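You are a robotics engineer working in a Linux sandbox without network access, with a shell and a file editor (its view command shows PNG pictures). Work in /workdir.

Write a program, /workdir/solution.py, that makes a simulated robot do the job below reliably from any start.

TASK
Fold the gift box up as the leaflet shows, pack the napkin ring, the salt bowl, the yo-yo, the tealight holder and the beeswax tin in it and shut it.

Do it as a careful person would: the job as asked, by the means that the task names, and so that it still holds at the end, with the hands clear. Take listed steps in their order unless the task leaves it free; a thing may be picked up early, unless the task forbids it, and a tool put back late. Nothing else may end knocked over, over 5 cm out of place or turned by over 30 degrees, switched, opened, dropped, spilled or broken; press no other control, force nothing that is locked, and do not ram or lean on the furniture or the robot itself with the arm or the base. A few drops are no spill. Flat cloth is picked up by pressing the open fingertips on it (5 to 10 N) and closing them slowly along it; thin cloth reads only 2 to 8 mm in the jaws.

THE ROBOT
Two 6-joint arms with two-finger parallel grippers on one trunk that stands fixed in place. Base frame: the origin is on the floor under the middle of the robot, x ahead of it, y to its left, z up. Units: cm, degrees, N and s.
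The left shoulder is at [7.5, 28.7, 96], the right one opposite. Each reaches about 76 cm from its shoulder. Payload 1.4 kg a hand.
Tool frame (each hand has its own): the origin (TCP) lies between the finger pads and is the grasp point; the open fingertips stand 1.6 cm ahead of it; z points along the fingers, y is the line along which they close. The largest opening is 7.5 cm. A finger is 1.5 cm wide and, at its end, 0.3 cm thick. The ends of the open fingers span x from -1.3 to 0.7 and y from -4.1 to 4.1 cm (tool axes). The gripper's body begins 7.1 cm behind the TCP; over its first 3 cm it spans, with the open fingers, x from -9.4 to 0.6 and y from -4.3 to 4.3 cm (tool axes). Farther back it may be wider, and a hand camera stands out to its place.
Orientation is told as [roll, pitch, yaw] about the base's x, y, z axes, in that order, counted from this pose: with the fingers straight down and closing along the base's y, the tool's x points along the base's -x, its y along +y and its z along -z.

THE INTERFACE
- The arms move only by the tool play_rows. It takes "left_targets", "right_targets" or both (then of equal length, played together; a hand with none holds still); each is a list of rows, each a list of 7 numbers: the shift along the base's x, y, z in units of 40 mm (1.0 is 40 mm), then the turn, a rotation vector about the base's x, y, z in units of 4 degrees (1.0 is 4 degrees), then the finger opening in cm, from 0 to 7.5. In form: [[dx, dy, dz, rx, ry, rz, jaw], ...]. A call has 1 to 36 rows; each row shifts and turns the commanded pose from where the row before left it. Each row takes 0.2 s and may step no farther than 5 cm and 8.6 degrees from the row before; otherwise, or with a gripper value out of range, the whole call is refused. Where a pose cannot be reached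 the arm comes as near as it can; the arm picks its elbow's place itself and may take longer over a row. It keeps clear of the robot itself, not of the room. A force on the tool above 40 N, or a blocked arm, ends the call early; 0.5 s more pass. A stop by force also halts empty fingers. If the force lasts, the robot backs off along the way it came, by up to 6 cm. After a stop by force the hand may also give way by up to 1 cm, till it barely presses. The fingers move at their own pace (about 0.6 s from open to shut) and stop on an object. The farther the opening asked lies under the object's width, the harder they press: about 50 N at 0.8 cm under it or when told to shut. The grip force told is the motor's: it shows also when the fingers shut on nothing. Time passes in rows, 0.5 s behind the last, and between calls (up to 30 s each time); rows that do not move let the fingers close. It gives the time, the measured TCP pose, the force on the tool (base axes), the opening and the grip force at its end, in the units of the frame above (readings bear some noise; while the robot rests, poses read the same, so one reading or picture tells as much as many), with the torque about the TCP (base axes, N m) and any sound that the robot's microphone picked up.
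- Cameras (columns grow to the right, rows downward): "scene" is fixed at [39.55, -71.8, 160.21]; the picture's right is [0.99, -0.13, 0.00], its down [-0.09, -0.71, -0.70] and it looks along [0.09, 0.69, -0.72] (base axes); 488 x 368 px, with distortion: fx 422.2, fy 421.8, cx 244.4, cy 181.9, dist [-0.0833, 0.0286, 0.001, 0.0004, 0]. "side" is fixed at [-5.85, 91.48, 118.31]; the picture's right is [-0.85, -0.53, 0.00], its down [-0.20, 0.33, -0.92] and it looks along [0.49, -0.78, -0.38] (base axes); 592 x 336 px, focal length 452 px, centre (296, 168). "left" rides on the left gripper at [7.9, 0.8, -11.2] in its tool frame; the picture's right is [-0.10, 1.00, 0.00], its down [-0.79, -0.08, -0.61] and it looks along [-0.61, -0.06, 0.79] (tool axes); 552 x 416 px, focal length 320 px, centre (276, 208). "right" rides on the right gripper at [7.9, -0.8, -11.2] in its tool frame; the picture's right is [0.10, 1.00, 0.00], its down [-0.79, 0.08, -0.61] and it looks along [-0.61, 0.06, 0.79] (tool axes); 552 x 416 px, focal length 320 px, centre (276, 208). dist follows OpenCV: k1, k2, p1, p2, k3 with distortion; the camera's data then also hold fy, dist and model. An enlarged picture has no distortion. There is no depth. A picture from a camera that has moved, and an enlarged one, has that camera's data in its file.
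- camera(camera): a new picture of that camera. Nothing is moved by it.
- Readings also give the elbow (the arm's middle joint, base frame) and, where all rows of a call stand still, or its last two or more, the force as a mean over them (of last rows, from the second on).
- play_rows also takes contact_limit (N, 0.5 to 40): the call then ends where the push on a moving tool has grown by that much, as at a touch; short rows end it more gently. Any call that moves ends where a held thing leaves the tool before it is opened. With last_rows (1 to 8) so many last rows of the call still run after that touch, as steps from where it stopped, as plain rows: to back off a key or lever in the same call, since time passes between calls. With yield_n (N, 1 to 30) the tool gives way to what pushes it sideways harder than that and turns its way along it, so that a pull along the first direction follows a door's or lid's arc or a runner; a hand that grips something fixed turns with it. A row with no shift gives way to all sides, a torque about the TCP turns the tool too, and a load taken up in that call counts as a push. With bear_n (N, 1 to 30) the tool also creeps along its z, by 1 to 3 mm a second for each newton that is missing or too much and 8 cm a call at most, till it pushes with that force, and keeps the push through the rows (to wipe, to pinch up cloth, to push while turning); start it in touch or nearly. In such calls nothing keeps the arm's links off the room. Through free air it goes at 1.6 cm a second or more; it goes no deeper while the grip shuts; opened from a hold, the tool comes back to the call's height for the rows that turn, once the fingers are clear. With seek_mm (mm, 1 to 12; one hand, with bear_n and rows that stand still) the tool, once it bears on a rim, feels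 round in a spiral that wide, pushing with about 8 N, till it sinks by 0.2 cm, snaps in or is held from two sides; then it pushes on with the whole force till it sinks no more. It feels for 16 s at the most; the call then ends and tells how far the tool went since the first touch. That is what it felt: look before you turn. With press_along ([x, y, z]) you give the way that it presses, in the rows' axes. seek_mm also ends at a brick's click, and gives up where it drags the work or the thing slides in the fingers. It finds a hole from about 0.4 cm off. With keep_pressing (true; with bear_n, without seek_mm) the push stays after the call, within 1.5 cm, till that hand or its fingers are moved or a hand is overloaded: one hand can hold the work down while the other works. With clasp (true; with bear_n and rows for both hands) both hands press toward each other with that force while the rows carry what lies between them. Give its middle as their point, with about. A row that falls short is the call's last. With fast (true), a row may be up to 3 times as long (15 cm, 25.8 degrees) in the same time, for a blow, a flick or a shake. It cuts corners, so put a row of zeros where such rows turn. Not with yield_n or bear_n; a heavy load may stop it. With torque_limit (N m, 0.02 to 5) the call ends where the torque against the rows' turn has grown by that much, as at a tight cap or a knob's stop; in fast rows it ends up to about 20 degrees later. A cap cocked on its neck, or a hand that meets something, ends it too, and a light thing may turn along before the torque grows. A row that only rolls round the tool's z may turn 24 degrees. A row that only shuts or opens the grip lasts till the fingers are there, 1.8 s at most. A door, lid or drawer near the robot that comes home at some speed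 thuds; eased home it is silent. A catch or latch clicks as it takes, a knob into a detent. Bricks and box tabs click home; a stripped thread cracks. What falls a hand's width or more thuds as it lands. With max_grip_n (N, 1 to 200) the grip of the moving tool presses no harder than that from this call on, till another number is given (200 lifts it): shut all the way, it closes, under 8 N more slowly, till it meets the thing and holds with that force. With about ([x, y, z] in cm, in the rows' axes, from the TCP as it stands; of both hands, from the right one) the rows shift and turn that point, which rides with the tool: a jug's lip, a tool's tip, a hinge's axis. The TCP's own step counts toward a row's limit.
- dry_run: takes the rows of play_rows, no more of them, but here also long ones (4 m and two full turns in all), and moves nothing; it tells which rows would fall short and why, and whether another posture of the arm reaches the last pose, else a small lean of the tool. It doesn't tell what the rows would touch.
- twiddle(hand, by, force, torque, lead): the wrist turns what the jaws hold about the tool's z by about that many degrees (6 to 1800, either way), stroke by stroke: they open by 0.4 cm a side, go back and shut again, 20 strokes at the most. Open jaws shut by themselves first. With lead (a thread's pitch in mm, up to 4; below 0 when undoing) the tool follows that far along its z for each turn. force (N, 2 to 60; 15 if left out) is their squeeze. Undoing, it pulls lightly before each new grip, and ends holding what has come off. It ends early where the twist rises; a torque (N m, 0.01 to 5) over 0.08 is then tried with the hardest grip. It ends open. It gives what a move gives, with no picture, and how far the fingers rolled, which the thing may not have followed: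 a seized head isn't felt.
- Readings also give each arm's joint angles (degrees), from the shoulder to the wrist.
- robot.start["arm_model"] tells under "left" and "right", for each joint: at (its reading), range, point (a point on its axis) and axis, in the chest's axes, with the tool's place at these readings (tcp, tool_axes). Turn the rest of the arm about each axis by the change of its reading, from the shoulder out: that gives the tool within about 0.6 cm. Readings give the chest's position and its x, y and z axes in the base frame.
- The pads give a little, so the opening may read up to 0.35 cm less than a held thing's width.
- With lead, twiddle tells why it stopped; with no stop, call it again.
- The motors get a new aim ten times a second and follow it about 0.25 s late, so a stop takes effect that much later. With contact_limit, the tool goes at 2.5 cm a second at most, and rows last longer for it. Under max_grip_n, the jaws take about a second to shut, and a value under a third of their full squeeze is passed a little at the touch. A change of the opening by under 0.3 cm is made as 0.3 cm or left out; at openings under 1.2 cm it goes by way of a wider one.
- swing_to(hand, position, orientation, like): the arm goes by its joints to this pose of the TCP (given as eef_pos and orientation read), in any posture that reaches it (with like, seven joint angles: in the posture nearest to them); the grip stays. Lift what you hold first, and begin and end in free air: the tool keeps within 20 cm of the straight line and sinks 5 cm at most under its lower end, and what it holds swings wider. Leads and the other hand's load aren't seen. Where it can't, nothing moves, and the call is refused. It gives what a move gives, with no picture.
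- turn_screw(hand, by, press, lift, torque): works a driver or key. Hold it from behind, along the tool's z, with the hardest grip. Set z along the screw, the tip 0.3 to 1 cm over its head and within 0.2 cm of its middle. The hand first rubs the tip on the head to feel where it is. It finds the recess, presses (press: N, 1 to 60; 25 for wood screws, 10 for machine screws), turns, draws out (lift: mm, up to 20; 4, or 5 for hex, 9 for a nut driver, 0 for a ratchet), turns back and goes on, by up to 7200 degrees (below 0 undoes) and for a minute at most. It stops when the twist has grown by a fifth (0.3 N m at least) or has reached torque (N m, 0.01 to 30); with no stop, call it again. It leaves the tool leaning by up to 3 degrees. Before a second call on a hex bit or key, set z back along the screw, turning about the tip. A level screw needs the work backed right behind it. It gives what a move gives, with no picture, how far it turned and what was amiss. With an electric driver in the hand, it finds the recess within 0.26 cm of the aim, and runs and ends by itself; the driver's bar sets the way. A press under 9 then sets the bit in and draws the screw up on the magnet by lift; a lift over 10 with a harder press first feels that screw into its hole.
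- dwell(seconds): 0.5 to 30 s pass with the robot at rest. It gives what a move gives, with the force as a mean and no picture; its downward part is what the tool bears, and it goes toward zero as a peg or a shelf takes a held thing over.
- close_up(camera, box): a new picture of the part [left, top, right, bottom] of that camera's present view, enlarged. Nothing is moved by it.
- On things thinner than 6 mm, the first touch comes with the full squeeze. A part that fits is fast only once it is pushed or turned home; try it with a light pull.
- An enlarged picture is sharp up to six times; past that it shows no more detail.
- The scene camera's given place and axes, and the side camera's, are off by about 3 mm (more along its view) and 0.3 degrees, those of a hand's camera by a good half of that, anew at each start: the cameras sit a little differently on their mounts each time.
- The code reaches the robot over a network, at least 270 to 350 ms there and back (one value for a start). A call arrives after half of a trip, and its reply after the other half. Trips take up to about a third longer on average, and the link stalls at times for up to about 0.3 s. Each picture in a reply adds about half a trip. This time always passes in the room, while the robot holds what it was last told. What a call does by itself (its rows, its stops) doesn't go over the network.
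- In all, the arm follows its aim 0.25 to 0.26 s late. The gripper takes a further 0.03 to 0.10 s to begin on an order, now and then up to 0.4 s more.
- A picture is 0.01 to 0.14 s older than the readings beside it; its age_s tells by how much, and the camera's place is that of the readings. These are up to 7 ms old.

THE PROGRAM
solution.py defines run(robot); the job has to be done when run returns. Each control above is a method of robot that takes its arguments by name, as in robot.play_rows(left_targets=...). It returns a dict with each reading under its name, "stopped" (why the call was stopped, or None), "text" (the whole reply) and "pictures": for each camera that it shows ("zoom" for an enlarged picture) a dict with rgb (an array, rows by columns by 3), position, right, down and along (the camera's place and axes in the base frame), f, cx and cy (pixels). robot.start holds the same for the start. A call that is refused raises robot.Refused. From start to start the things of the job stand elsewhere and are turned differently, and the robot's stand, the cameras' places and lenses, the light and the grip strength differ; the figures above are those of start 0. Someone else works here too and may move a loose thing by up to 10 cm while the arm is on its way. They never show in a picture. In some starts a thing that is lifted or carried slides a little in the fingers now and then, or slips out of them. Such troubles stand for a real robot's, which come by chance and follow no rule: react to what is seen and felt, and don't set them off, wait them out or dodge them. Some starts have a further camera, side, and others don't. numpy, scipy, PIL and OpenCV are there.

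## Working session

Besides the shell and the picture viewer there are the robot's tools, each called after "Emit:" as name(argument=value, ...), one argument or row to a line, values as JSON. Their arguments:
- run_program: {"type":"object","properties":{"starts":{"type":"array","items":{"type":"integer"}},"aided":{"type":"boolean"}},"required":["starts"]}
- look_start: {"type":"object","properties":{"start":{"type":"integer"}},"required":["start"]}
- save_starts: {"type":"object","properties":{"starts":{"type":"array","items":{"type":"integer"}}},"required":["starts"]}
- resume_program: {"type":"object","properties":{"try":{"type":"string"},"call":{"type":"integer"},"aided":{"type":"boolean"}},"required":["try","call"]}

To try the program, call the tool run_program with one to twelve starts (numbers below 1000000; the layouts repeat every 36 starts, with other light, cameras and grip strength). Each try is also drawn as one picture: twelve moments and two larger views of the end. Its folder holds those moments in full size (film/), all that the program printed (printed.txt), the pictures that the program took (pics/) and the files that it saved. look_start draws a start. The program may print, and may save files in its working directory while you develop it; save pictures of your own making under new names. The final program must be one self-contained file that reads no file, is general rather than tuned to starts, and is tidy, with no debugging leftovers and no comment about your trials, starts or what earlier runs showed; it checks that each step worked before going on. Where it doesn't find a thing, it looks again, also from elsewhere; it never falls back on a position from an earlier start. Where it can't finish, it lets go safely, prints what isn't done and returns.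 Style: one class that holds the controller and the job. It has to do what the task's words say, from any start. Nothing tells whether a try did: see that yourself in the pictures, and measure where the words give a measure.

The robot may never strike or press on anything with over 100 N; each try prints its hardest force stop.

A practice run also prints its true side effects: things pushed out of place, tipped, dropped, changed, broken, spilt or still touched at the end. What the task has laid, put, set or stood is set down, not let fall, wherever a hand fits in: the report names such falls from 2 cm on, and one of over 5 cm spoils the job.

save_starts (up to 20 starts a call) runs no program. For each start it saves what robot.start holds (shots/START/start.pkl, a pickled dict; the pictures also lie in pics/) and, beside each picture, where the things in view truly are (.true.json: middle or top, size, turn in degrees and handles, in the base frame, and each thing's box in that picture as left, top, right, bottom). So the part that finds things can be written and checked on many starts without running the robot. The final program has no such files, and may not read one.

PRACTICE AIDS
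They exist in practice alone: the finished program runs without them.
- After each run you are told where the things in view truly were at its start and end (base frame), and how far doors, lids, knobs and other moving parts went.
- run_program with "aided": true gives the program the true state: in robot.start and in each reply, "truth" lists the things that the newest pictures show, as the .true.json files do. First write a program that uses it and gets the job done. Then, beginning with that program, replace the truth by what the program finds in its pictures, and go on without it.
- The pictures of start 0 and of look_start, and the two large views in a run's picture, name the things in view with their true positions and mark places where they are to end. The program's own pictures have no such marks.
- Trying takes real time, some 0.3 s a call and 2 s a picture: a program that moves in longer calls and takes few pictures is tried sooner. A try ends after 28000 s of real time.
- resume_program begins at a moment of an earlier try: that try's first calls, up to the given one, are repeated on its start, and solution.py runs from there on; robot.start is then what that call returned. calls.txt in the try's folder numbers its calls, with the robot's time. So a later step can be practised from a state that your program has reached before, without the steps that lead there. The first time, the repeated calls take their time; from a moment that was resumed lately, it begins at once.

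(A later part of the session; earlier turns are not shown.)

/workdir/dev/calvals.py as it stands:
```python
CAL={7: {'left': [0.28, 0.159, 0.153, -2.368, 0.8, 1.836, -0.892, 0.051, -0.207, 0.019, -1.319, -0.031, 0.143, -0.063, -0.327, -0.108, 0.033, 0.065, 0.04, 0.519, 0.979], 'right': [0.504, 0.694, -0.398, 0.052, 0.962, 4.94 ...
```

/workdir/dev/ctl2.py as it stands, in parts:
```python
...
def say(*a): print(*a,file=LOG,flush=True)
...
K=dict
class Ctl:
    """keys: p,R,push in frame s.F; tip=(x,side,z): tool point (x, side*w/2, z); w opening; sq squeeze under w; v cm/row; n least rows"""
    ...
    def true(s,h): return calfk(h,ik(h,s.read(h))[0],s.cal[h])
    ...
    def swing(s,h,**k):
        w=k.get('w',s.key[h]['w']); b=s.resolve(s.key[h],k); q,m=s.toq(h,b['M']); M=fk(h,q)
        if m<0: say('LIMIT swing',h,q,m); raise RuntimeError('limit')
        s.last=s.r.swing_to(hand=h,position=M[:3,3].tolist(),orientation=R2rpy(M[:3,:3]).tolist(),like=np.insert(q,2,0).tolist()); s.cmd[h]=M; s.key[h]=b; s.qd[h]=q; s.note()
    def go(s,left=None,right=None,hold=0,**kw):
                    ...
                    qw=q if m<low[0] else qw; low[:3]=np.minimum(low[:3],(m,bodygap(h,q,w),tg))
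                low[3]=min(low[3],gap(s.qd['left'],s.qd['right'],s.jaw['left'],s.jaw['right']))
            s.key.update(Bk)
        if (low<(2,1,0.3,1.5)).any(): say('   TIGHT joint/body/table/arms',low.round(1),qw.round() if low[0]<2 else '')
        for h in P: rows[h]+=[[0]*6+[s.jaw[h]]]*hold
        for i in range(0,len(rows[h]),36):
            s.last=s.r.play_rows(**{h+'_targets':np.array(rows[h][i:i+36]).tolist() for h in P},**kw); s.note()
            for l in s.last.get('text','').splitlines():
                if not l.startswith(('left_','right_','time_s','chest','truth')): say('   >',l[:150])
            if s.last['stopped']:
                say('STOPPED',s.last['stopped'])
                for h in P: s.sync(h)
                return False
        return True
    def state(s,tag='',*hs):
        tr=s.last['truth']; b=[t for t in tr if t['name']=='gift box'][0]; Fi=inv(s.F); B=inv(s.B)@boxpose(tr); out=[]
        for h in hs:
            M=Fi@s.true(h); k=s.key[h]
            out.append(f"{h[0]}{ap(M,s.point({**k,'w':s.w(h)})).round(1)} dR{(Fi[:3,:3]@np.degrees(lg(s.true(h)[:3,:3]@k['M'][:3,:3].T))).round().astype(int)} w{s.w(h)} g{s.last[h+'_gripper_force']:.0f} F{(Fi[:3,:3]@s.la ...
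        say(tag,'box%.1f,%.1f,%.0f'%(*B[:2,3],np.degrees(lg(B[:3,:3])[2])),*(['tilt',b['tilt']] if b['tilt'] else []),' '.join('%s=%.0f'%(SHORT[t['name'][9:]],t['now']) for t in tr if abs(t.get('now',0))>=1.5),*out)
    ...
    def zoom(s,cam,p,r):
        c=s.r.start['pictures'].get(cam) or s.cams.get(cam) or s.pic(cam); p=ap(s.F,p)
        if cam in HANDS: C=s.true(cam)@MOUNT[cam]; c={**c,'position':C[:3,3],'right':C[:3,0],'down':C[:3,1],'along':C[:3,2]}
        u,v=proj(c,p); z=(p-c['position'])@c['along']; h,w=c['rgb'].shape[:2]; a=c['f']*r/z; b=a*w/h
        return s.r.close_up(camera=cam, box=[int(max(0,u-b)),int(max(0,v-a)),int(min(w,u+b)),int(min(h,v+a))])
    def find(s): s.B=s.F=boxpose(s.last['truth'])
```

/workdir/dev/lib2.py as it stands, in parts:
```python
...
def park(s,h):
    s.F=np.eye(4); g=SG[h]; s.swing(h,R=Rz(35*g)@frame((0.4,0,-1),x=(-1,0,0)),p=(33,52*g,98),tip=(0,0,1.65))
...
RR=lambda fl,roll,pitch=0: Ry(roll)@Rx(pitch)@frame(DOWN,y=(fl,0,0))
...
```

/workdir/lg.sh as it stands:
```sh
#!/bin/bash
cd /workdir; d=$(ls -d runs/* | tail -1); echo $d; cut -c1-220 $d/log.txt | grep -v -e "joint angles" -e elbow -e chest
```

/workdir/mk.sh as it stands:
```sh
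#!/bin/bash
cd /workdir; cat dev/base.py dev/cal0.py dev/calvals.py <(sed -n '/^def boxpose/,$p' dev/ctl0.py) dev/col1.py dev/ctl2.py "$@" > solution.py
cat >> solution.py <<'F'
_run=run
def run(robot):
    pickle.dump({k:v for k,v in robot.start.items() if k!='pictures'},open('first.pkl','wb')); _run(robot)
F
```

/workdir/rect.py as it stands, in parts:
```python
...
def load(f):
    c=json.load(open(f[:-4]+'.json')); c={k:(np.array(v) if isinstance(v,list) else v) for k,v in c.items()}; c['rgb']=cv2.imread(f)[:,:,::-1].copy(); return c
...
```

```bash
cd /workdir && cat dev/f3.py dev/f4.py dev/f5.py dev/cal0.py dev/vis0.py dev/col1.py dev/e1.py dev/a5.py mock.py; sed -n '/^def boxpose/,$p' dev/ctl0.py; cat runs/048_start7/log.txt | cut -c1-200; ls runs/048_start7 runs/048_start7/*/ | head -50
```

```text
def run(robot):
    s=Ctl(robot,CAL[7])
    h,fl=fold(s,'LS'); carry(s,h,fl,-9.4,(39,14,-6)); fold(s,'RS'); s.last=robot.dwell(seconds=0.5)
    fold(s,'LW',top=58,goal=84); fold(s,'RW',top=58,goal=84); fold(s,'FL',top=58,goal=84)
def run(robot):
    s=Ctl(robot,CAL[7]); carry(s,'left',1,9.4,(37,7.5,0))
    s.swing('right',R=RR(-1,0,32),p=(-10,-13,10))
    for sx in (1,-1):
        s.go(left=K(R=RR(1,0,-28),p=(9*sx,7,9)),right=K(p=(9*sx,-13,9)))
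        gripside(s,'left',sx,5); ear(s,'right',sx,-1); letgo(s,'left'); s.go(left=K(p=(9*sx,13,9)))
        gripside(s,'right',sx,-4.5); ear(s,'left',sx,1); letgo(s,'right')
    s.go(left=K(p=(0,18,12)),right=K(p=(0,-18,12))); s.zoom('scene',(0,0,2),16)
def run(robot):
    s=Ctl(robot,CAL[7]); h='right'; go=lambda *k,**kw: s.go(**{h:list(k)},**kw); R=lambda r: RR(1,r)
    gripside(s,'left',-1,3); B=s.B; FW=B@T(Rz(90),(0,-9.65,0))
    s.F=FW; s.swing(h,R=R(-45),p=(-13,0,7),tip=(0,1,1.55)); go(K(R=R(-55),p=(-12.5,0,2),w=0),K(p=(-12,0,1.2),v=0.5))
    s.F=B; s.go(left=[K(push=(0,0,0)),K(p=(-9.2,3,4.5),R=RR(1,-17,-28),v=0.8)]); s.state('lifted','left')
    s.F=FW; go(K(p=(-8,0,1.2),v=0.7),K(p=(-7.6,0,3),v=0.7)); s.state('under',h)
    s.F=B; s.go(left=[K(p=(-9.2,3,0.2),v=0.5),K(p=(-9.15,3,0.3),R=RR(1,1,-28),push=(0,0,-16))]); s.F=FW; s.state('down',h)
    go(*[K(R=R(r),p=(x,0,z),w=w,v=0.8) for x,z,r,w in ((-6.6,4.8,-52,0),(-4.8,6.5,-45,0),(-2.6,7.7,-35,3),(-0.3,8.3,-25,6))])
    for x,z,r,w,F,t in ((2.7,7.8,-20,6,(3,0,-2),0),(4,5.2,-15,6,(1,0,-6),10),(3.8,3.4,-5,4.4,(0,0,-6),0),(3.4,2,0,3.7,(0,0,-6),0),(3,1,0,3.2,(0,0,-6),0)):
        go(K(R=R(r),p=(x,0,z),w=w,v=0.8,push=F),hold=t); s.state('%.1f,%.1f'%(x,z),h)
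    s.zoom('scene',(0,0,3),10)
    for G in (15,25,35,50): go(K(p=(1.2,0,1),w=1.4,sq=2,n=3,push=(0,0,-3)),max_grip_n=G,hold=3); s.state('closing',h)
    go(K(sq=2),hold=4); s.state('closed',h)
    go(K(w=4,sq=0,p=(2.3,0,1.5),n=2,push=(0,0,0)),K(by=(0,0,8))); s.state('free',h)
    go(K(w=0,p=(0.33,0,7),tip=(0,0,1.55)),K(p=(0.33,0,5.1),v=0.4))
    for F in (6,12,20): go(K(push=(0,0,-F)),hold=3); s.state('press',h)
    go(K(push=(0,0,0)),K(by=(0,-3,4))); s.state('free',h); s.F=B; letgo(s,'left'); s.zoom('scene',(0,-5,3),12)
def grav(h,q):
    L=chain(h,q); g=SG[h]
    ax=[(0,0,-g),(0,1,0),(0,1,0),(0,1,0),(0,0,g),(-g,0,0)]
    ms=[(1,1.3,(0,0,13)),(2,0.85,(12,0,5)),(3,0.5,(6,0,5)),(4,0.4,(0,0,0)),(5,0.8,(6,0,0))]
    P=[(k,m*0.0981,ap(L[k],p)) for k,m,p in ms]; out=np.zeros(6)
    for j in range(1,5):
        a=L[j][:3,:3]@ax[j]; d=sum(m*(p-L[j][:3,3]) for k,m,p in P if k>=j); out[j]=d[0]*a[1]-d[1]*a[0]
    return out
def calfk(h,q,x):
    dq=x[:6].copy(); dq[1:5]+=x[17:21]*grav(h,q)[1:5]; o=np.array((6,30*SG[h],96))
    return T(p=o)@nudge(np.eye(4),x[6:12])@T(p=-o)@nudge(fk(h,q+dq),np.r_[x[12:17],0])
PRIOR=np.array([0,0,0,0,0,0, 0,0,0, 0,-1.2,0, 0,0,0,0,0, 0.06,0.03,0.45,0.7])
PSD=np.array([0.6,1,1,2.5,1.5,3, 1,0.5,0.5, 0.2,0.6,0.2, 0.17,0.17,0.25,0.17,0.17, 0.04,0.1,0.3,0.5])
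from scipy.ndimage import map_coordinates, gaussian_filter
HALF=np.array([(3.3,-19.83),(3.5,-20.12),(6.5,-20.12),(6.7,-19.83),(8.58,-19.83),(8.86,-15.25),(8.86,-14.6),(9.25,-14.6),(9.25,-9.95),(9.15,-9.65),(9.15,-9.33),(9.46,-9.33),(9.46,-15.21),(12.83,-15.21),(13.84,-13.19),(13.84,-9.33),(14.03,-9.33),(14.03,9.33),(13.84,9.33),(13.84,13.02),(12.84,15.04),(9.45,15.04),(9.45,9.33),(9.14,9.33),(9.14,14.55),(8.74,14.55),(8.74,15.18),(9.97,15.64),(11.19,16.83),(12.79,19.66),(12.79,30.66),(8.74,32.24),(8.74,32.91),(8.22,32.91),(7.04,36.97)])
SLOT=np.array([(3.21,-9.09),(3.21,-8.68),(6.83,-8.68),(6.83,-9.09)])
def outline(half=None,slot=None,step=0.5,counts=None):
    half=HALF if half is None else half; slot=SLOT if slot is None else slot
    P=[];D=[]
    ref=(np.vstack([HALF,HALF[::-1]*(-1,1)]),SLOT,SLOT[::-1]*(-1,1))
    for poly,p0 in zip((np.vstack([half,half[::-1]*(-1,1)]),slot,slot[::-1]*(-1,1)),ref):
        for a,b,a0,b0 in zip(poly,np.roll(poly,-1,0),p0,np.roll(p0,-1,0)):
            L=np.linalg.norm(b0-a0); n=int(round(L/step))
            if L<0.45: continue
            for t in (np.arange(n)+0.5)/n: P.append([*(a+t*(b-a)),0.3]); D.append([*unit(b-a),0])
    return np.array(P),np.array(D)
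def handmask(h,uv):
    u=uv[:,0] if h=='left' else 552-uv[:,0]; v=uv[:,1]
    top=np.interp(u,[45,52,120,165,186,210,213,275,280,350,352,372,400,490,535,540],[420,310,250,200,162,162,340,340,300,298,146,146,190,258,310,420])
    return (v<top)&(uv[:,0]>3)&(uv[:,0]<549)&(v>3)&(v<412)
def pin(C,P,c):
    p=ap(inv(C),P); return p[:,:2]/np.maximum(p[:,2:],1)*c['f']+(c['cx'],c['cy'])
def edges(g,uv,n,R):
    t=np.arange(-R-1,R+1.01,0.5); X=uv[:,None]+t[None,:,None]*n[:,None]-0.5
    v=map_coordinates(g,[X[...,1],X[...,0]],order=1,mode='nearest'); d=v[:,:-2]-v[:,2:]; t=t[1:-1]
    k=1+np.argmax((d*(1-0.4*np.abs(t)/R))[:,1:-1],1); i=np.arange(len(k)); a,b,c=d[i,k-1],d[i,k],d[i,k+1]
    return t[k]+0.5*np.clip(0.5*(a-c)/np.minimum(a-2*b+c,-1e-6),-1,1),b
def nudge(C,x): return C@T(rv(np.radians(x[3:6])),x[:3])
def fitcam(c,h,C0,radii=(30,20,12,6,3,2)):
    P,D=outline(); rgb=c['rgb'].astype(float); g=gaussian_filter(rgb[...,0]*0.7+rgb[...,1]*0.3,0.7); x=np.zeros(6)
    for R in radii:
        C=nudge(C0,x); uv=pin(C,P,c); t=pin(C,P+0.01*D,c)-uv; t/=np.linalg.norm(t,axis=1)[:,None]; n=np.stack([-t[:,1],t[:,0]],1)
        off,st=edges(g,uv,n,R); m=uv+off[:,None]*n; ok=handmask(h,uv)&handmask(h,m)&(st>10)
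        f=lambda x: np.r_[np.sum((pin(nudge(C0,x),P[ok],c)-m[ok])*n[ok],1),x/[1,1,1,3,3,3]*R/4]
        sol=least_squares(f,x,loss='cauchy',f_scale=R/6); x=sol.x
    r=sol.fun[:-6]; cov=np.linalg.inv(sol.jac.T@sol.jac)
    return nudge(C0,x),dict(ok=ok,m=m,n=n,r=r,sd=np.sqrt(np.diag(cov)),vis=handmask(h,uv).sum(),inl=(abs(r)<0.7).sum())
CAPS=[(1,(0,0,0),(0,0.4,28.2),7.4),(2,(0,0,6.6),(25.9,0,7.5),3.7),(3,(-1,0,2),(7.3,0,7),3.2),(3,(0.9,-1.1,0.5),(0.9,1.1,0.5),4.0),(6,(-4.5,0,-16.8),(-4.5,0,-13),2.6),
 (6,(-0.5,-4.8,-9),(-0.5,4.8,-9),0.5),(6,(-9,-4.6,-8.6),(-9,4.6,-8.6),0.3),(6,(-1.2,0,-13.8),(9.5,0,-11.2),0.6)]
def segd(a,b,c,d):
    u=b-a;v=d-c;w=a-c; A=(u*u).sum(-1)+1e-9;B=(u*v).sum(-1);C=(v*v).sum(-1)+1e-9;D=(u*w).sum(-1);E=(v*w).sum(-1)
    t=np.clip((B*E-C*D)/(A*C-B*B+1e-9),0,1); r=np.clip((B*t+E)/C,0,1); t=np.clip((B*r-D)/A,0,1)
    return np.linalg.norm(w+t[...,None]*u-r[...,None]*v,axis=-1)
def caps(h,q,w=7.5):
    C=CAPS+[(6,(0,g*w/2,1),(x,g*(w/2+2.3),-5.8),0.2) for g in (1,-1) for x in (0.6,-9)]
    L=chain(h,q); return np.array([ap(L[k],a) for k,a,b,r in C]),np.array([ap(L[k],b) for k,a,b,r in C]),np.array([c[3] for c in C])
def gap(ql,qr,wl=7.5,wr=7.5):
    a,b,r=caps('left',ql,wl); c,d,t=caps('right',qr,wr)
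    return (segd(a[:,None],b[:,None],c[None],d[None])-r[:,None]-t[None]).min()
def bodygap(h,q,w=7.5):
    a,b,r=caps(h,q,w); P=a[2:,None]+np.linspace(0,1,9)[None,:,None]*(b-a)[2:,None]
    D=np.stack([P[...,0]-16.3,np.maximum(P[...,2]-86.3,79.4-P[...,2])],-1)
    d=np.linalg.norm(np.maximum(D,0),axis=-1)+np.minimum(D.max(-1),0)
    return (d-r[2:,None]).min()
def tablegap(h,q,w=7.5):
    a,b,r=caps(h,q,w); return min((b[:,2]-r).min(),(a[:8,2]-r[:8]).min())-74
def run(robot):
    s=Ctl(robot); B=boxpose(robot.start['truth']); rng=np.random.default_rng(1)
    CAM={h:inv(s.read(h))@camT(robot.start['pictures'][h]) for h in HANDS}
    for h in HANDS:
        home=s.read(h); n=0
        while n<24:
            tgt=ap(B,(rng.uniform(-8,8),rng.uniform(-15,15),0))
            q=np.array([rng.uniform(-40,70),rng.uniform(-10,70),rng.uniform(30,140),rng.uniform(-30,85),rng.uniform(40,140),rng.uniform(-110,110)])
            M=fk(h,q); C=M@CAM[h]; p=ap(inv(C),tgt)
            if not(18<p[2]<40 and abs(p[0]/p[2])<0.15 and -0.4<p[1]/p[2]<-0.1): continue
            if min(ap(M,[(0,0,2),(-10,6,-7),(-10,-6,-7),(9,0,-11)])[:,2])<82 or M[0,3]>55 or M[0,3]<22: continue
            try: s.swing(h,M)
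            except robot.Refused as e: print(e); continue
            n+=1
            if n%2:
                M=M.copy(); M[:3,3]+=rng.uniform(-2,2,3); s.move(h,M,hold=1)
            else: s.last=robot.dwell(seconds=0.5)
            s.pic(h); E=s.read(h)
            print(h,n,s.q(h),E[:3,3]-M[:3,3],np.degrees(lg(E[:3,:3]@M[:3,:3].T)),s.last[h+'_contact_force'],s.last['stopped'])
        s.swing(h,fk(h,[-30,0,90,80,90,0]))
    pickle.dump((B,s.log),open('log.pkl','wb'))
for f in ('base','vis0','cal0'): exec(open(f'dev/{f}.py').read())
out=pickle.load(open('dev/cal2.pkl','rb')); CAL={}
for run in ('006_start7','006_start1'):
  for h in SG:
    D=[o for o in out if o['run']==run and o['h']==h]
    for o in D: o['q']=ik(h,o['Mr'])[0];  o['X']=inv(o['Mr'])@camT(o['c'])
    def f(x):
        r=[]
        for o in D:
            E=inv(o['B']@o['C'])@calfk(h,o['q'],x)@o['X']; r.append(o['W']@np.r_[E[:3,3],np.degrees(lg(E[:3,:3]))]/np.sqrt(o['i']['inl']))
        return np.r_[np.ravel(r)/0.25,(x-PRIOR)/PSD]
    s=least_squares(f,PRIOR); print(run,h,np.sqrt(np.sum(s.fun[:-21]**2)/len(D))*0.25,s.x)
    CAL.setdefault(int(run[-1]),{})[h]=np.round(s.x,3).tolist()
open('dev/calvals.py','w').write('CAL='+repr(CAL)+'\n')
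"""Kinematic stand-in: checks that solution.py runs and stays within the joint limits."""
import sys,os,json,glob,pickle,runpy
exec(open('/workdir/dev/base.py').read())
class Mock:
    class Refused(Exception): pass
    def __init__(s,n):
        s.start=pickle.load(open(f'/workdir/shots/{n}/start.pkl','rb')); d={}
        for f in glob.glob(f'/workdir/shots/{n}/pics/*.true.json'):
            for t in json.load(open(f))['things']: d[t['name']]=t
        s.start['truth']=list(d.values())
        if len(sys.argv)>2: s.start.update(pickle.load(open(glob.glob('/workdir/runs/%03d_*/first.pkl'%int(sys.argv[2]))[0],'rb')))
        s.st=dict(s.start); s.n=0; s.st.update({h+'_mean force':[0,0,0] for h in SG})
    def out(s): s.n+=1; return dict(s.st)
    def swing_to(s,hand,position,orientation,like=None):
        q,m=ik(hand,T(rpy2R(orientation),position))
        if m<0: raise s.Refused(f'swing {hand} {q} {m}')
        s.st[hand+'_eef_pos']=position; s.st[hand+'_orientation']=orientation; return s.out()
    def play_rows(s,**k):
        for h in SG:
            for r in k.get(h+'_targets',[]):
                r=np.array(r); assert np.linalg.norm(r[:3])<=1.25 and np.linalg.norm(r[3:6])<=2.15,r
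                s.st[h+'_eef_pos']=(s.st[h+'_eef_pos']+r[:3]*4).tolist(); s.st[h+'_orientation']=R2rpy(rv(np.radians(r[3:6]*4))@rpy2R(s.st[h+'_orientation'])).tolist(); s.st[h+'_gripper_width']=r[6]
        return s.out()
    def __getattr__(s,a): return lambda **k: s.out()
os.makedirs('/tmp/mock',exist_ok=True); os.chdir('/tmp/mock')
m=Mock(int(sys.argv[1]))
try: runpy.run_path('/workdir/solution.py')['run'](m); print('mock ok',m.n,'calls')
except Exception:
    import traceback; print(''.join(traceback.format_exc().splitlines(True)[-9:])); os.system('tail -2 log.txt')
os.system('grep -B1 -e TIGHT log.txt | cut -c1-70 | tail -20')
def boxpose(truth):
    d={t['name']:t for t in truth}; c=np.array(d['gift box']['centre'])
    ref={'left side':(-9.15,0),'right side':(9.15,0),'front wall':(0,-9.65),'back wall':(0,9.65)}
    ref2={'left side':(-11.62,0),'right side':(11.62,0),'front wall':(0,-12.12),'back wall':(0,12.11),'inner wall':(0,-17.67),'wall top':(0,-14.92),'left front ear':(-11.6,-12.25),'right front ear':(11.6,-12.25),'left back ear':(-11.6,12.07),'left lid wing':(-10.61,24.03)}
    A=[(0,0)];B=[c[:2]]
    flat=all(abs(t.get('now',0))<1 for t in truth)
    for k,v in ref.items():
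        if 'gift box '+k in d: A.append(v);B.append(d['gift box '+k]['pivot'][:2])
    for k,v in ref2.items():
        if flat and 'gift box '+k in d: A.append(v);B.append(d['gift box '+k]['centre'][:2])
    A=np.array(A)@[1,1j];B=np.array(B)@[1,1j]
    y=np.angle(np.sum((B-B.mean())*np.conj(A-A.mean()))) if len(A)>2 else np.radians(d['gift box']['yaw']); o=B.mean()-A.mean()*np.exp(1j*y)
    return T(Rz(np.degrees(y)),(o.real,o.imag,74.0))
   > left joints allow a turn about the tool's z of: [60.0, -180.0]
   > left joints allow a turn about the tool's z of: [50.0, -70.0]
   > right joints allow a turn about the tool's z of: [120.0, -120.0]
   > left joints allow a turn about the tool's z of: [60.0, -180.0]
lifted box0.3,0.0,-0 tilt 9 LS=64 LBE=92 LFE=90 RFE=85 RBE=90 l[-9.3  3.1  4.6] dR[0 0 0] w0.24 g29 F[ 1  0 -2]
   > right joints allow a turn about the tool's z of: [110.0, -130.0]
under box0.1,1.1,1 tilt 8 LS=67 IW=3 WT=4 LBE=92 FW=7 LFE=90 RFE=85 BW=-2 RBE=90 r[-8.4 -0.4  2.5] dR[-1  2 -1] w0.0 g15 F[-3 -1 -2]
   > left joints allow a turn about the tool's z of: [60.0, -190.0]
down box0.3,0.8,1 LS=92 IW=5 WT=6 LBE=92 FW=11 LFE=90 RFE=85 RBE=90 r[-8.4 -0.4  2.4] dR[-1  2 -1] w0.0 g15 F[-2 -1 -1]
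   > right joints allow a turn about the tool's z of: [90.0, -150.0]
   > right joints allow a turn about the tool's z of: [90.0, -150.0]
2.7,7.8 box0.3,0.8,1 LS=92 IW=12 WT=16 FW=91 LBE=92 LFE=99 RFE=93 RS=79 r[2.3 0.1 7.9] dR[0 1 0] w5.99 g0 F[-5  2  2]
   > right joints allow a turn about the tool's z of: [90.0, -150.0]
4.0,5.2 box0.3,0.8,1 WT=62 LS=92 IW=23 FW=91 LBE=92 LFE=105 RFE=98 RS=84 r[3.9 0.2 5.6] dR[0 0 0] w6.02 g0 F[-1  1  6]
   > right joints allow a turn about the tool's z of: [80.0, -160.0]
3.8,3.4 box0.3,0.8,1 WT=78 LS=92 IW=30 FW=91 LFE=96 LBE=92 RFE=96 RS=88 r[3.9 0.2 4.4] dR[0 0 0] w4.83 g0 F[-3  3  9]
   > right joints allow a turn about the tool's z of: [80.0, -160.0]
3.4,2.0 box0.3,0.8,2 IW=45 FW=90 WT=98 LS=92 LFE=92 RFE=92 LBE=92 RS=90 r[4.3 0.1 1.6] dR[ 0 -1  0] w3.65 g0 F[-1  3  5]
   > right joints allow a turn about the tool's z of: [80.0, -160.0]
3.0,1.0 box0.3,0.8,1 IW=52 FW=90 LS=92 WT=98 LFE=91 LBE=92 RFE=90 RS=90 r[ 4.  -0.1  0.3] dR[-1 -2  0] w3.38 g1 F[2 1 3]
   > right joints allow a turn about the tool's z of: [80.0, -160.0]
closing box0.3,0.8,1 IW=64 FW=89 LS=92 WT=96 LFE=90 RFE=90 LBE=92 RS=90 r[ 3.1 -0.1  0.4] dR[ 0 -2  0] w2.54 g13 F[4 0 0]
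   > right joints allow a turn about the tool's z of: [80.0, -160.0]
closing box0.3,0.8,1 IW=69 FW=89 LS=92 WT=92 LFE=90 RFE=90 LBE=92 RS=90 r[ 3.  -0.1  0.3] dR[ 0 -2  0] w2.43 g23 F[ 2  0 -1]
   > right joints allow a turn about the tool's z of: [80.0, -160.0]
closing box0.3,0.7,1 FW=90 IW=109 LS=92 WT=72 LFE=90 LBE=92 RFE=90 RS=88 r[ 1.6 -0.1  0.4] dR[ 0 -2  1] w0.92 g28 F[ 4 -3 -1]
   > right joints allow a turn about the tool's z of: [80.0, -160.0]
closing box0.3,0.7,1 FW=90 IW=108 LS=92 WT=72 LFE=90 LBE=92 RFE=90 RS=88 r[ 1.4 -0.1  0.4] dR[ 0 -1  1] w0.86 g55 F[1 0 0]
   > right joints allow a turn about the tool's z of: [80.0, -160.0]
closed box0.3,0.7,1 FW=90 IW=108 LS=92 WT=72 LFE=90 LBE=92 RFE=90 RS=88 r[ 1.4 -0.1  0.4] dR[ 0 -1  1] w0.86 g55 F[ 2  0 -1]
   > right joints allow a turn about the tool's z of: [80.0, -150.0]
free box0.3,0.7,1 LS=92 WT=76 LBE=92 IW=103 FW=90 LFE=90 RFE=90 RS=88 r[ 2.2 -0.1  9.4] dR[0 0 0] w4.0 g0 F[ 0  0 -1]
   > right joints allow a turn about the tool's z of: [80.0, -160.0]
   > right joints allow a turn about the tool's z of: [80.0, -160.0]
press box0.3,0.6,1 WT=77 FW=90 IW=102 LS=92 LFE=90 LBE=92 RFE=90 RS=88 r[-0.4  0.3  3.3] dR[1 2 0] w0.0 g42 F[-1  1  0]
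   > right joints allow a turn about the tool's z of: [80.0, -150.0]
press box0.3,0.6,1 FW=90 IW=102 WT=77 LS=92 LFE=90 LBE=92 RFE=90 RS=88 r[-1.   0.6  1.7] dR[1 3 0] w0.0 g42 F[-1  0  0]
   > right joints allow a turn about the tool's z of: [80.0, -150.0]
press box0.3,0.6,1 FW=90 LS=92 IW=102 WT=77 LFE=90 LBE=92 RFE=90 RS=89 r[-1.7  0.8  0.1] dR[1 5 0] w0.0 g42 F[ 1 -1  4]
   > right joints allow a turn about the tool's z of: [80.0, -150.0]
free box0.3,0.6,1 LS=92 WT=77 LBE=92 IW=102 FW=90 RFE=90 LFE=90 RS=89 r[ 0.2 -3.   9. ] dR[0 0 0] w0.0 g42 F[-2  4 -1]
   > left joints allow a turn about the tool's z of: [60.0, -190.0]
runs/048_start7:
calls.txt
film
film.png
first.pkl
log.txt
pics
printed.txt
solution.py

runs/048_start7/film/:
00_307s.png
01_307s.png
02_323s.png
03_323s.png
04_341s.png
05_341s.png
06_343s.png
07_343s.png
08_362s.png
09_362s.png
10_371s.png
11_371s.png

runs/048_start7/pics/:
139_zoom.json
139_zoom.png
155_scene.json
155_scene.png
156_zoom.json
156_zoom.png
170_zoom.json
170_zoom.png
```

View /workdir/start0/pics/000_scene.png

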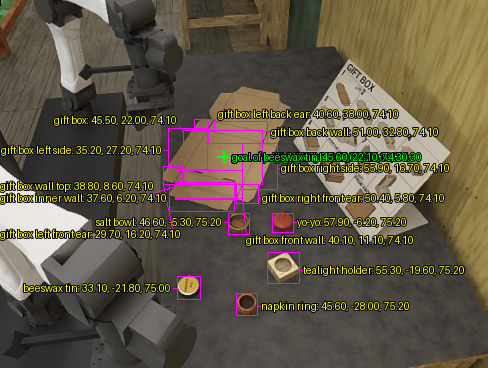

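```bash
cd /workdir && ls pics | head -50; cat runs/048_start7/printed.txt | head -30; grep -i -e click -e sound -r runs/04*/log.txt runs/04*/calls.txt | head; tail -30 runs/048_start7/calls.txt | cut -c1-200
```

```text
grid0.png
grid1.png
grid2.png
leaf.png
m.png
103 306.7 s camera
104 307.2 s close_up
105 314.1 s play_rows
106 316.5 s play_rows
107 317.9 s swing_to
108 320.0 s play_rows
109 322.9 s play_rows
110 325.6 s play_rows
111 329.6 s play_rows
112 332.6 s play_rows
113 334.4 s play_rows
114 338.0 s play_rows
115 339.2 s play_rows
116 340.6 s play_rows
117 342.4 s play_rows
118 342.7 s camera
119 343.2 s close_up
120 345.4 s play_rows
121 347.5 s play_rows
122 349.7 s play_rows
123 351.8 s play_rows
124 353.6 s play_rows
125 355.7 s play_rows
126 358.0 s play_rows
127 359.8 s play_rows
128 361.7 s play_rows
129 363.8 s play_rows
130 366.6 s play_rows
131 370.3 s play_rows
132 370.6 s close_up
```

View /workdir/runs/048_start7/pics/170_zoom.png

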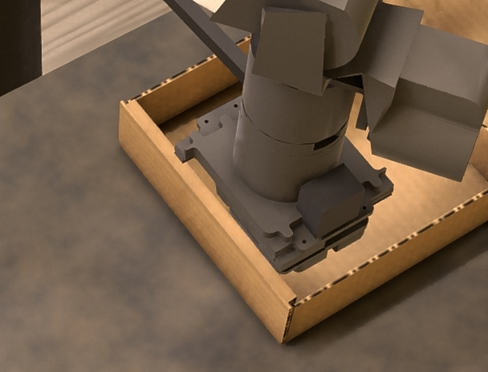

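View /workdir/pics/leaf.png

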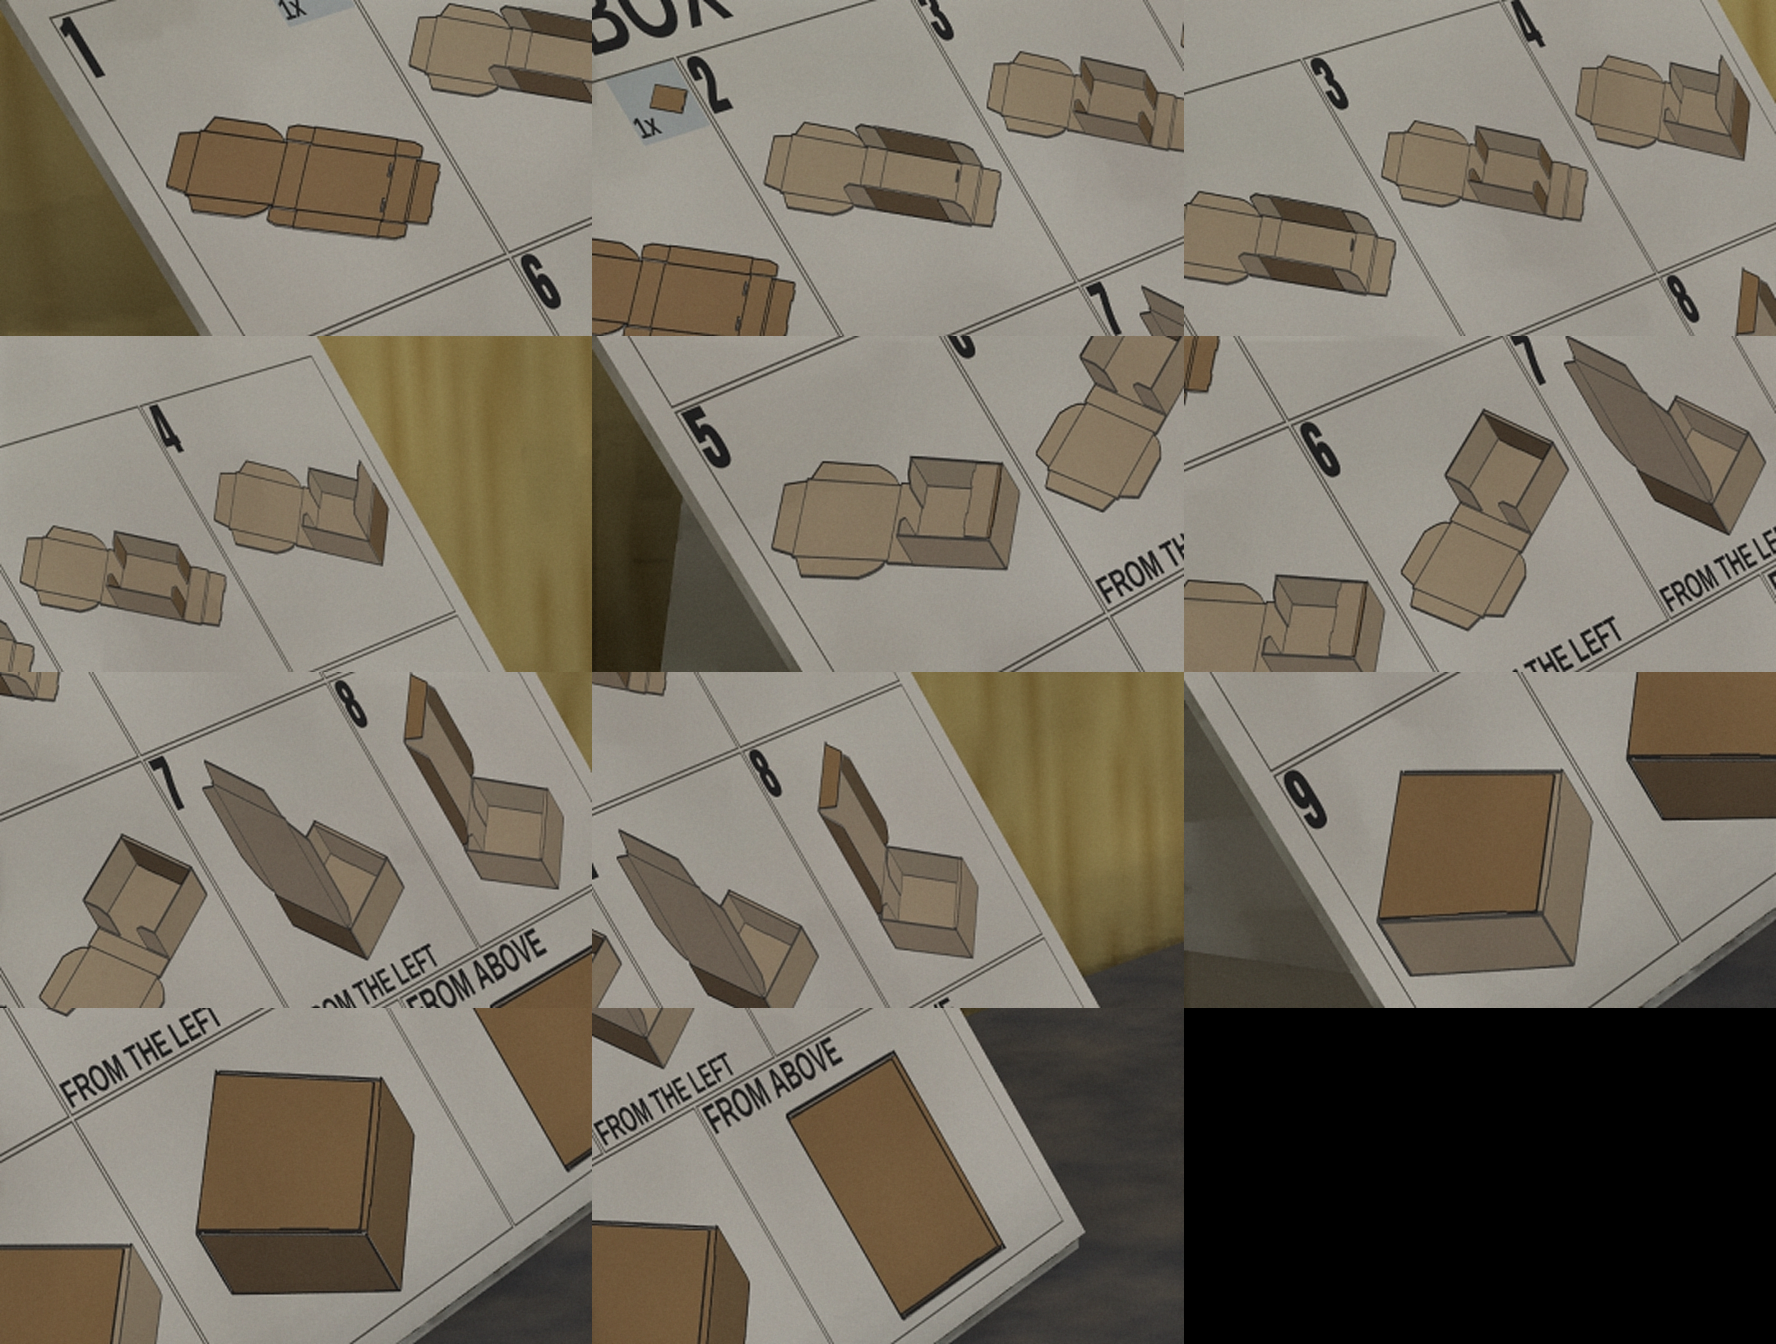

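```bash
cd /workdir && python3 - <<'E'
import json,glob
d={}
for f in sorted(glob.glob('shots/*/pics/*.true.json')):
    for t in json.load(open(f))['things']:
        if t['name'] not in d: d[t['name']]=(f,t)
for k,(f,t) in d.items():
    t=dict(t); t.pop('box',None); print(f[6:9],json.dumps(t)[:420])
E
```

```text
0/p {"name": "gift box", "centre": [45.5, 22.0, 74.1], "size": [18.3, 19.3, 0.3], "yaw": -27.0, "tilt": 0, "foot_top_z": [74.0, 74.3]}
0/p {"name": "napkin ring", "centre": [45.6, -28.0, 75.2], "size": [4.6, 4.4, 2.4], "yaw": -80.0, "tilt": 0, "foot_top_z": [74.0, 76.4]}
0/p {"name": "gift box inside", "top": [45.6, 22.1, 74.3], "size": [15.6, 15.6], "yaw": -27.0}
0/p {"name": "salt bowl", "centre": [46.6, -5.3, 75.2], "size": [5.4, 5.1, 2.3], "yaw": -37.0, "tilt": 0, "foot_top_z": [74.0, 76.3]}
0/p {"name": "yo-yo", "centre": [57.9, -6.2, 75.2], "size": [5.2, 5.2, 2.4], "yaw": -117.0, "tilt": 0, "foot_top_z": [74.0, 76.4]}
0/p {"name": "tealight holder", "centre": [55.3, -19.6, 75.2], "size": [5.4, 5.4, 2.4], "yaw": 21.0, "tilt": 0, "foot_top_z": [74.0, 76.4]}
0/p {"name": "beeswax tin", "centre": [33.1, -21.8, 75.0], "size": [5.0, 5.0, 2.0], "yaw": 81.0, "tilt": 0, "foot_top_z": [74.0, 76.0]}
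0/p {"name": "gift box left front ear", "centre": [29.7, 16.2, 74.1], "handles": [[29.5, 13.8, 74.1]], "moves": "turns", "axis": [-0.89, 0.45, 0.0], "pivot": [30.9, 18.9, 74.1], "now": -0.0, "shut_open": [90.0, 0.0]}
0/p {"name": "gift box inner wall", "centre": [37.6, 6.2, 74.1], "handles": [[36.9, 4.8, 74.1]], "moves": "turns", "axis": [-0.89, 0.45, 0.0], "pivot": [38.7, 8.4, 74.1], "now": 0.0, "shut_open": [90.0, 0.0]}
0/p {"name": "gift box wall top", "centre": [38.8, 8.6, 74.1], "moves": "turns", "axis": [-0.89, 0.45, 0.0], "pivot": [39.0, 9.0, 74.1], "now": -0.0, "shut_open": [90.0, 0.0]}
0/p {"name": "gift box front wall", "centre": [40.1, 11.1, 74.1], "moves": "turns", "axis": [-0.89, 0.45, 0.0], "pivot": [41.2, 13.3, 74.1], "now": -0.0, "shut_open": [90.0, 0.0]}
0/p {"name": "gift box left side", "centre": [35.2, 27.2, 74.1], "moves": "turns", "axis": [0.45, 0.89, 0.0], "pivot": [37.4, 26.1, 74.1], "now": 0.0, "shut_open": [90.0, 0.0]}
0/p {"name": "gift box right front ear", "centre": [50.4, 5.8, 74.1], "handles": [[49.0, 4.0, 74.1]], "moves": "turns", "axis": [-0.89, 0.45, 0.0], "pivot": [51.8, 8.4, 74.1], "now": -0.0, "shut_open": [90.0, 0.0]}
0/p {"name": "gift box right side", "centre": [55.9, 16.7, 74.1], "moves": "turns", "axis": [-0.45, -0.89, 0.0], "pivot": [53.7, 17.9, 74.1], "now": 0.0, "shut_open": [90.0, 0.0]}
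0/p {"name": "gift box left back ear", "centre": [40.6, 38.0, 74.1], "handles": [[42.4, 39.4, 74.1]], "moves": "turns", "axis": [0.89, -0.45, 0.0], "pivot": [39.3, 35.5, 74.1], "now": 0.0, "shut_open": [90.0, 0.0]}
0/p {"name": "gift box back wall", "centre": [51.0, 32.8, 74.1], "moves": "turns", "axis": [0.89, -0.45, 0.0], "pivot": [49.9, 30.6, 74.1], "now": -0.0, "shut_open": [90.0, 0.0]}
10/ {"name": "gift box left lid wing", "centre": [29.7, 43.7, 74.1], "handles": [[28.0, 44.1, 74.1]], "moves": "turns", "axis": [-0.43, 0.9, 0.0], "pivot": [31.6, 44.3, 74.1], "now": 0.0, "shut_open": [90.0, 0.0]}
20/ {"name": "wax pot", "centre": [37.0, -76.0, 76.0], "size": [5.1, 5.1, 4.0], "yaw": -90.0, "tilt": 0, "foot_top_z": [74.0, 78.0]}
29/ {"name": "cork block", "centre": [44.5, -86.0, 75.8], "size": [5.0, 3.2, 3.6], "yaw": -90.0, "tilt": 0, "foot_top_z": [74.0, 77.6]}
29/ {"name": "wax brush", "centre": [51.0, -86.0, 77.7], "size": [2.4, 2.4, 7.5], "yaw": -90.0, "tilt": 0, "foot_top_z": [74.0, 81.5]}
3/p {"name": "gift box lid", "centre": [36.6, 39.4, 74.1], "moves": "turns", "axis": [0.94, 0.35, 0.0], "pivot": [39.9, 30.8, 74.1], "now": 0.0, "shut_open": [90.0, 0.0]}
33/ {"name": "filler stick", "centre": [47.0, -76.0, 77.1], "size": [1.9, 1.9, 6.2], "yaw": -90.0, "tilt": 0, "foot_top_z": [74.0, 80.2]}
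33/ {"name": "oil bottle", "centre": [54.0, -76.0, 78.6], "size": [3.6, 3.6, 9.2], "yaw": -90.0, "tilt": 0, "foot_top_z": [74.0, 83.2]}
8/p {"name": "gift box right back ear", "centre": [47.6, 26.1, 74.1], "handles": [[48.0, 28.2, 74.1]], "moves": "turns", "axis": [0.92, -0.39, 0.0], "pivot": [46.6, 23.5, 74.1], "now": 0.0, "shut_open": [90.0, 0.0]}
```

```bash
cd /workdir && sed -i "s/if not l.startswith(('left_','right_','time_s','chest','truth'))/if not l.startswith(('left_','right_','time_s','chest','truth','left joints','right joints'))/" dev/ctl2.py && cat > dev/f6.py <<'E'
def run(robot):
    s=Ctl(robot,CAL[7]); h='right'; go=lambda *k,**kw: s.go(**{h:list(k)},**kw)
    say([k for k in robot.start])
    park(s,'left'); s.find()
    s.swing(h,R=RR(-1,0),p=(0,-9.3,8),tip=(0,0,1.55))
    go(K(w=7.5,p=(0,-9.3,6.2)),K(p=(0,-9.3,5.0),v=0.4))
    for F in (4,8,14,20):
        go(K(push=(0,0,-F)),hold=3); s.state('press',h); say({k:v for k,v in s.last.items() if k not in robot.start})
    go(K(push=(0,0,0)),K(by=(0,0,4))); s.state('free',h)
    s.last=robot.dwell(seconds=10); s.state('later')
    go(K(R=RR(-1,0,-30),p=(0,-4,8))); s.zoom(h,(0,-9,1),5)
E
./mk.sh dev/lib2.py dev/f6.py && python3 mock.py 7 48; cat dev/b1.py
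```

```text
later box0.0,0.0,0 LBE=92 LFE=90 RFE=85
LIMIT right 0 [ 51.83  79.1   13.76 100.96  98.58 -41.51] -54.38282696586583
    go(K(R=RR(-1,0,-30),p=(0,-4,8))); s.zoom(h,(0,-9,1),5)
    ~~^^^^^^^^^^^^^^^^^^^^^^^^^^^^^^
  File "/workdir/solution.py", line 252, in <lambda>
    s=Ctl(robot,CAL[7]); h='right'; go=lambda *k,**kw: s.go(**{h:list(k)},**kw)
                                                       ~~~~^^^^^^^^^^^^^^^^^^^^
  File "/workdir/solution.py", line 163, in go
    if m<-8: say('LIMIT',h,j,q,m); raise RuntimeError('limit')
                                   ^^^^^^^^^^^^^^^^^^^^^^^^^^^
RuntimeError: limit

exec(open('/workdir/dev/base.py').read()); exec(open('/workdir/dev/col1.py').read())
import sys
x,y,yaw=map(float,sys.argv[1:4]); B=T(Rz(yaw),(x,y,74))
HG={'LS':(0,(-9.15,0)),'RS':(180,(9.15,0)),'IW':(90,(0,-15)),'FW':(90,(0,-9.65)),'LW':(0,(-8.7,25)),'RW':(180,(8.7,25)),'FL':(-90,(0,32.9))}
for n,(a,p) in HG.items():
    H=B@T(Rz(a),(*p,0))
    for h in SG:
        for fl in (1,-1):
            out=[]
            for pitch in (-40,-20,0,20,40):
                ok=[]
                for roll in range(-40,71,5):
                    R=Ry(roll)@Rx(pitch)@frame((0,0,-1),y=(fl,0,0)); M=H@T(R,np.array((1,0,0.3))-R@(0,fl*1,1.65)); q,m=ik(h,M)
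                    if m>5 and bodygap(h,q)>1 and tablegap(h,q,2)>0.5: ok.append(roll)
                out.append('%4d..%3d'%(min(ok),max(ok)) if ok else '    -    ')
            print(n,h[0],'%2d'%fl,*out)
```

Emit:
resume_program(
  try="048_start7",
  call=132,
  aided=true,
)

```text
start 7: the program crashed; ended at 397 s after 9 calls; force stops 0; side effects: none; picture: runs/049_start7/film.png
truly, at the start (base frame, cm): gift box middle [42.7, 7.7, 74.1], turned 23.0 degrees; napkin ring middle [27.1, -15.5, 75.2], turned 51.0 degrees; gift box inside top [42.7, 7.9, 74.3], turned 23.0 degrees; salt bowl middle [35.4, -21.7, 75.2], turned -157.0 degrees; yo-yo middle [56.1, -23.1, 75.2], turned 11.0 degrees; tealight holder middle [25.9, -23.5, 75.2], turned -94.0 degrees; beeswax tin middle [42.2, -41.3, 75.0], turned 75.0 degrees; gift box left side middle [32.1, 3.1, 74.1], turned to 0.0 degrees (shut 90.0, open 0.0); gift box left front ear middle [37.0, -8.1, 74.1], turned to -0.0 degrees (shut 90.0, open 0.0); gift box left back ear middle [27.3, 14.2, 74.1], turned to 0.0 degrees (shut 90.0, open 0.0); gift box front wall middle [47.6, -3.4, 74.1], turned to -0.0 degrees (shut 90.0, open 0.0); gift box back wall middle [37.9, 18.8, 74.1], turned to -0.0 degrees (shut 90.0, open 0.0); gift box wall top middle [48.7, -6.0, 74.1], turned to -0.0 degrees (shut 90.0, open 0.0); gift box inner wall middle [49.8, -8.5, 74.1], turned to 0.0 degrees (shut 90.0, open 0.0); gift box left lid wing middle [23.5, 25.6, 74.1], turned to 0.0 degrees (shut 90.0, open 0.0); gift box right side middle [53.4, 12.3, 74.1], turned to 0.0 degrees (shut 90.0, open 0.0)
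truly, at the end (base frame, cm): gift box middle [38.5, 8.5, 74.2], turned 1.0 degrees; napkin ring middle [27.1, -15.5, 75.2], turned 51.0 degrees; gift box inside top [38.5, 8.6, 74.3], turned 1.0 degrees; salt bowl middle [35.4, -21.7, 75.2], turned -157.0 degrees; yo-yo middle [56.1, -23.1, 75.2], turned 11.0 degrees; tealight holder middle [25.9, -23.5, 75.2], turned -94.0 degrees; beeswax tin middle [42.2, -41.3, 75.0], turned 75.0 degrees; gift box wall top middle [38.6, -0.9, 79.1], turned to 88.2 degrees (shut 90.0, open 0.0); gift box inner wall middle [38.6, -0.5, 76.7], turned to 90.9 degrees (shut 90.0, open 0.0); gift box front wall middle [38.6, -1.2, 76.6], turned to 89.4 degrees (shut 90.0, open 0.0); gift box right front ear middle [44.9, -0.8, 76.6], turned to 89.6 degrees (shut 90.0, open 0.0); gift box left front ear middle [32.4, -1.0, 76.5], turned to 89.6 degrees (shut 90.0, open 0.0); gift box right side middle [47.6, 8.6, 76.6], turned to 89.1 degrees (shut 90.0, open 0.0); gift box left side middle [29.4, 8.3, 76.6], turned to 91.1 degrees (shut 90.0, open 0.0); gift box right back ear middle [44.7, 17.9, 76.6], turned to 90.2 degrees (shut 90.0, open 0.0); gift box left back ear middle [31.9, 17.6, 76.5], turned to 92.2 degrees (shut 90.0, open 0.0)
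truly, parts that move: gift box left side turns from 90 (shut) to 0 (open) degrees: 0 at the start, 0 to 91.9 on the way, 91.1 at the end; gift box left front ear turns from 90 (shut) to 0 (open) degrees: -0 at the start, -0 to 104.7 on the way, 89.6 at the end; gift box left back ear turns from 90 (shut) to 0 (open) degrees: 0 at the start, 0 to 92.2 on the way, 92.2 at the end; gift box front wall turns from 90 (shut) to 0 (open) degrees: -0 at the start, -0 to 91.1 on the way, 89.4 at the end; gift box back wall turns from 90 (shut) to 0 (open) degrees: -0 at the start, -2 to 0.1 on the way, -0 at the end; gift box wall top turns from 90 (shut) to 0 (open) degrees: -0 at the start, -0.1 to 97.9 on the way, 88.2 at the end; gift box inner wall turns from 90 (shut) to 0 (open) degrees: 0 at the start, 0 to 108.6 on the way, 90.9 at the end; gift box left lid wing turns from 90 (shut) to 0 (open) degrees: 0 at the start, 0 to 0.1 on the way, 0.1 at the end
Traceback (most recent call last):
  File "solution.py", line 264, in run
    pickle.dump({k:v for k,v in robot.start.items() if k!='pictures'},open('first.pkl','wb')); _run(robot)
                                                                                               ~~~~^^^^^^^
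  File "solution.py", line 261, in run
    go(K(R=RR(-1,0,-30),p=(0,-4,8))); s.zoom(h,(0,-9,1),5)
    ~~^^^^^^^^^^^^^^^^^^^^^^^^^^^^^^
  File "solution.py", line 252, in <lambda>
    s=Ctl(robot,CAL[7]); h='right'; go=lambda *k,**kw: s.go(**{h:list(k)},**kw)
                                                       ~~~~^^^^^^^^^^^^^^^^^^^^
  File "solution.py", line 163, in go
    if m<-8: say('LIMIT',h,j,q,m); raise RuntimeError('limit')
                                   ^^^^^^^^^^^^^^^^^^^^^^^^^^^
RuntimeError: limit
```

```bash
cd /workdir && ./lg.sh
```

```text
runs/049_start7
   > heard: click, click
press box0.0,0.0,0 WT=82 IW=98 FW=90 RFE=90 LFE=90 RS=89 LS=91 LBE=92 RBE=90 r[-0.2 -9.3  5.2] dR[0 0 0] w7.51 g0 F[0 0 6]
{'left_mean force': [-0.26, -0.16, -0.47], 'right_mean force': [0.29, 0.77, 6.39], "right joints allow a turn about the tool's z of": [170.0, -60.0], 'heard': 'click, click'}
press box0.0,0.0,0 WT=82 IW=98 FW=90 RFE=90 LFE=90 RS=89 LS=91 LBE=92 RBE=90 r[-0.2 -9.3  5.2] dR[0 0 0] w7.48 g0 F[-1  0  9]
{'left_mean force': [-0.23, -0.4, -0.4], 'right_mean force': [-1.69, -1.21, 9.01], "right joints allow a turn about the tool's z of": [170.0, -60.0]}
press box0.0,0.0,0 WT=83 IW=96 FW=90 RFE=90 LFE=90 RS=89 LS=91 LBE=92 RBE=90 r[-0.2 -9.3  5.1] dR[0 0 0] w7.48 g0 F[ 0  1 16]
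{'left_mean force': [-0.09, -0.26, -0.22], 'right_mean force': [0.91, 0.84, 16.34], "right joints allow a turn about the tool's z of": [170.0, -60.0]}
press box0.0,0.0,0 WT=88 FW=90 IW=91 RFE=90 LFE=90 RS=89 LS=91 LBE=92 RBE=90 r[-0.3 -9.3  4.9] dR[0 0 0] w7.48 g0 F[ 1  2 21]
{'left_mean force': [-0.22, -0.14, -0.52], 'right_mean force': [0.83, 1.85, 22.2], "right joints allow a turn about the tool's z of": [170.0, -60.0]}
free box0.0,0.0,0 WT=88 IW=91 FW=89 RFE=90 LFE=90 RS=89 LS=91 RBE=90 LBE=92 r[ 0.  -9.4  8.9] dR[0 0 0] w7.51 g0 F[ 0 -1  0]
later box0.0,0.0,0 WT=88 IW=91 FW=89 RFE=90 LFE=90 RS=89 LS=91 RBE=90 LBE=92
LIMIT right 0 [ 52.    79.23  13.76 100.69  98.76 -42.23] -75.46877681701659
```

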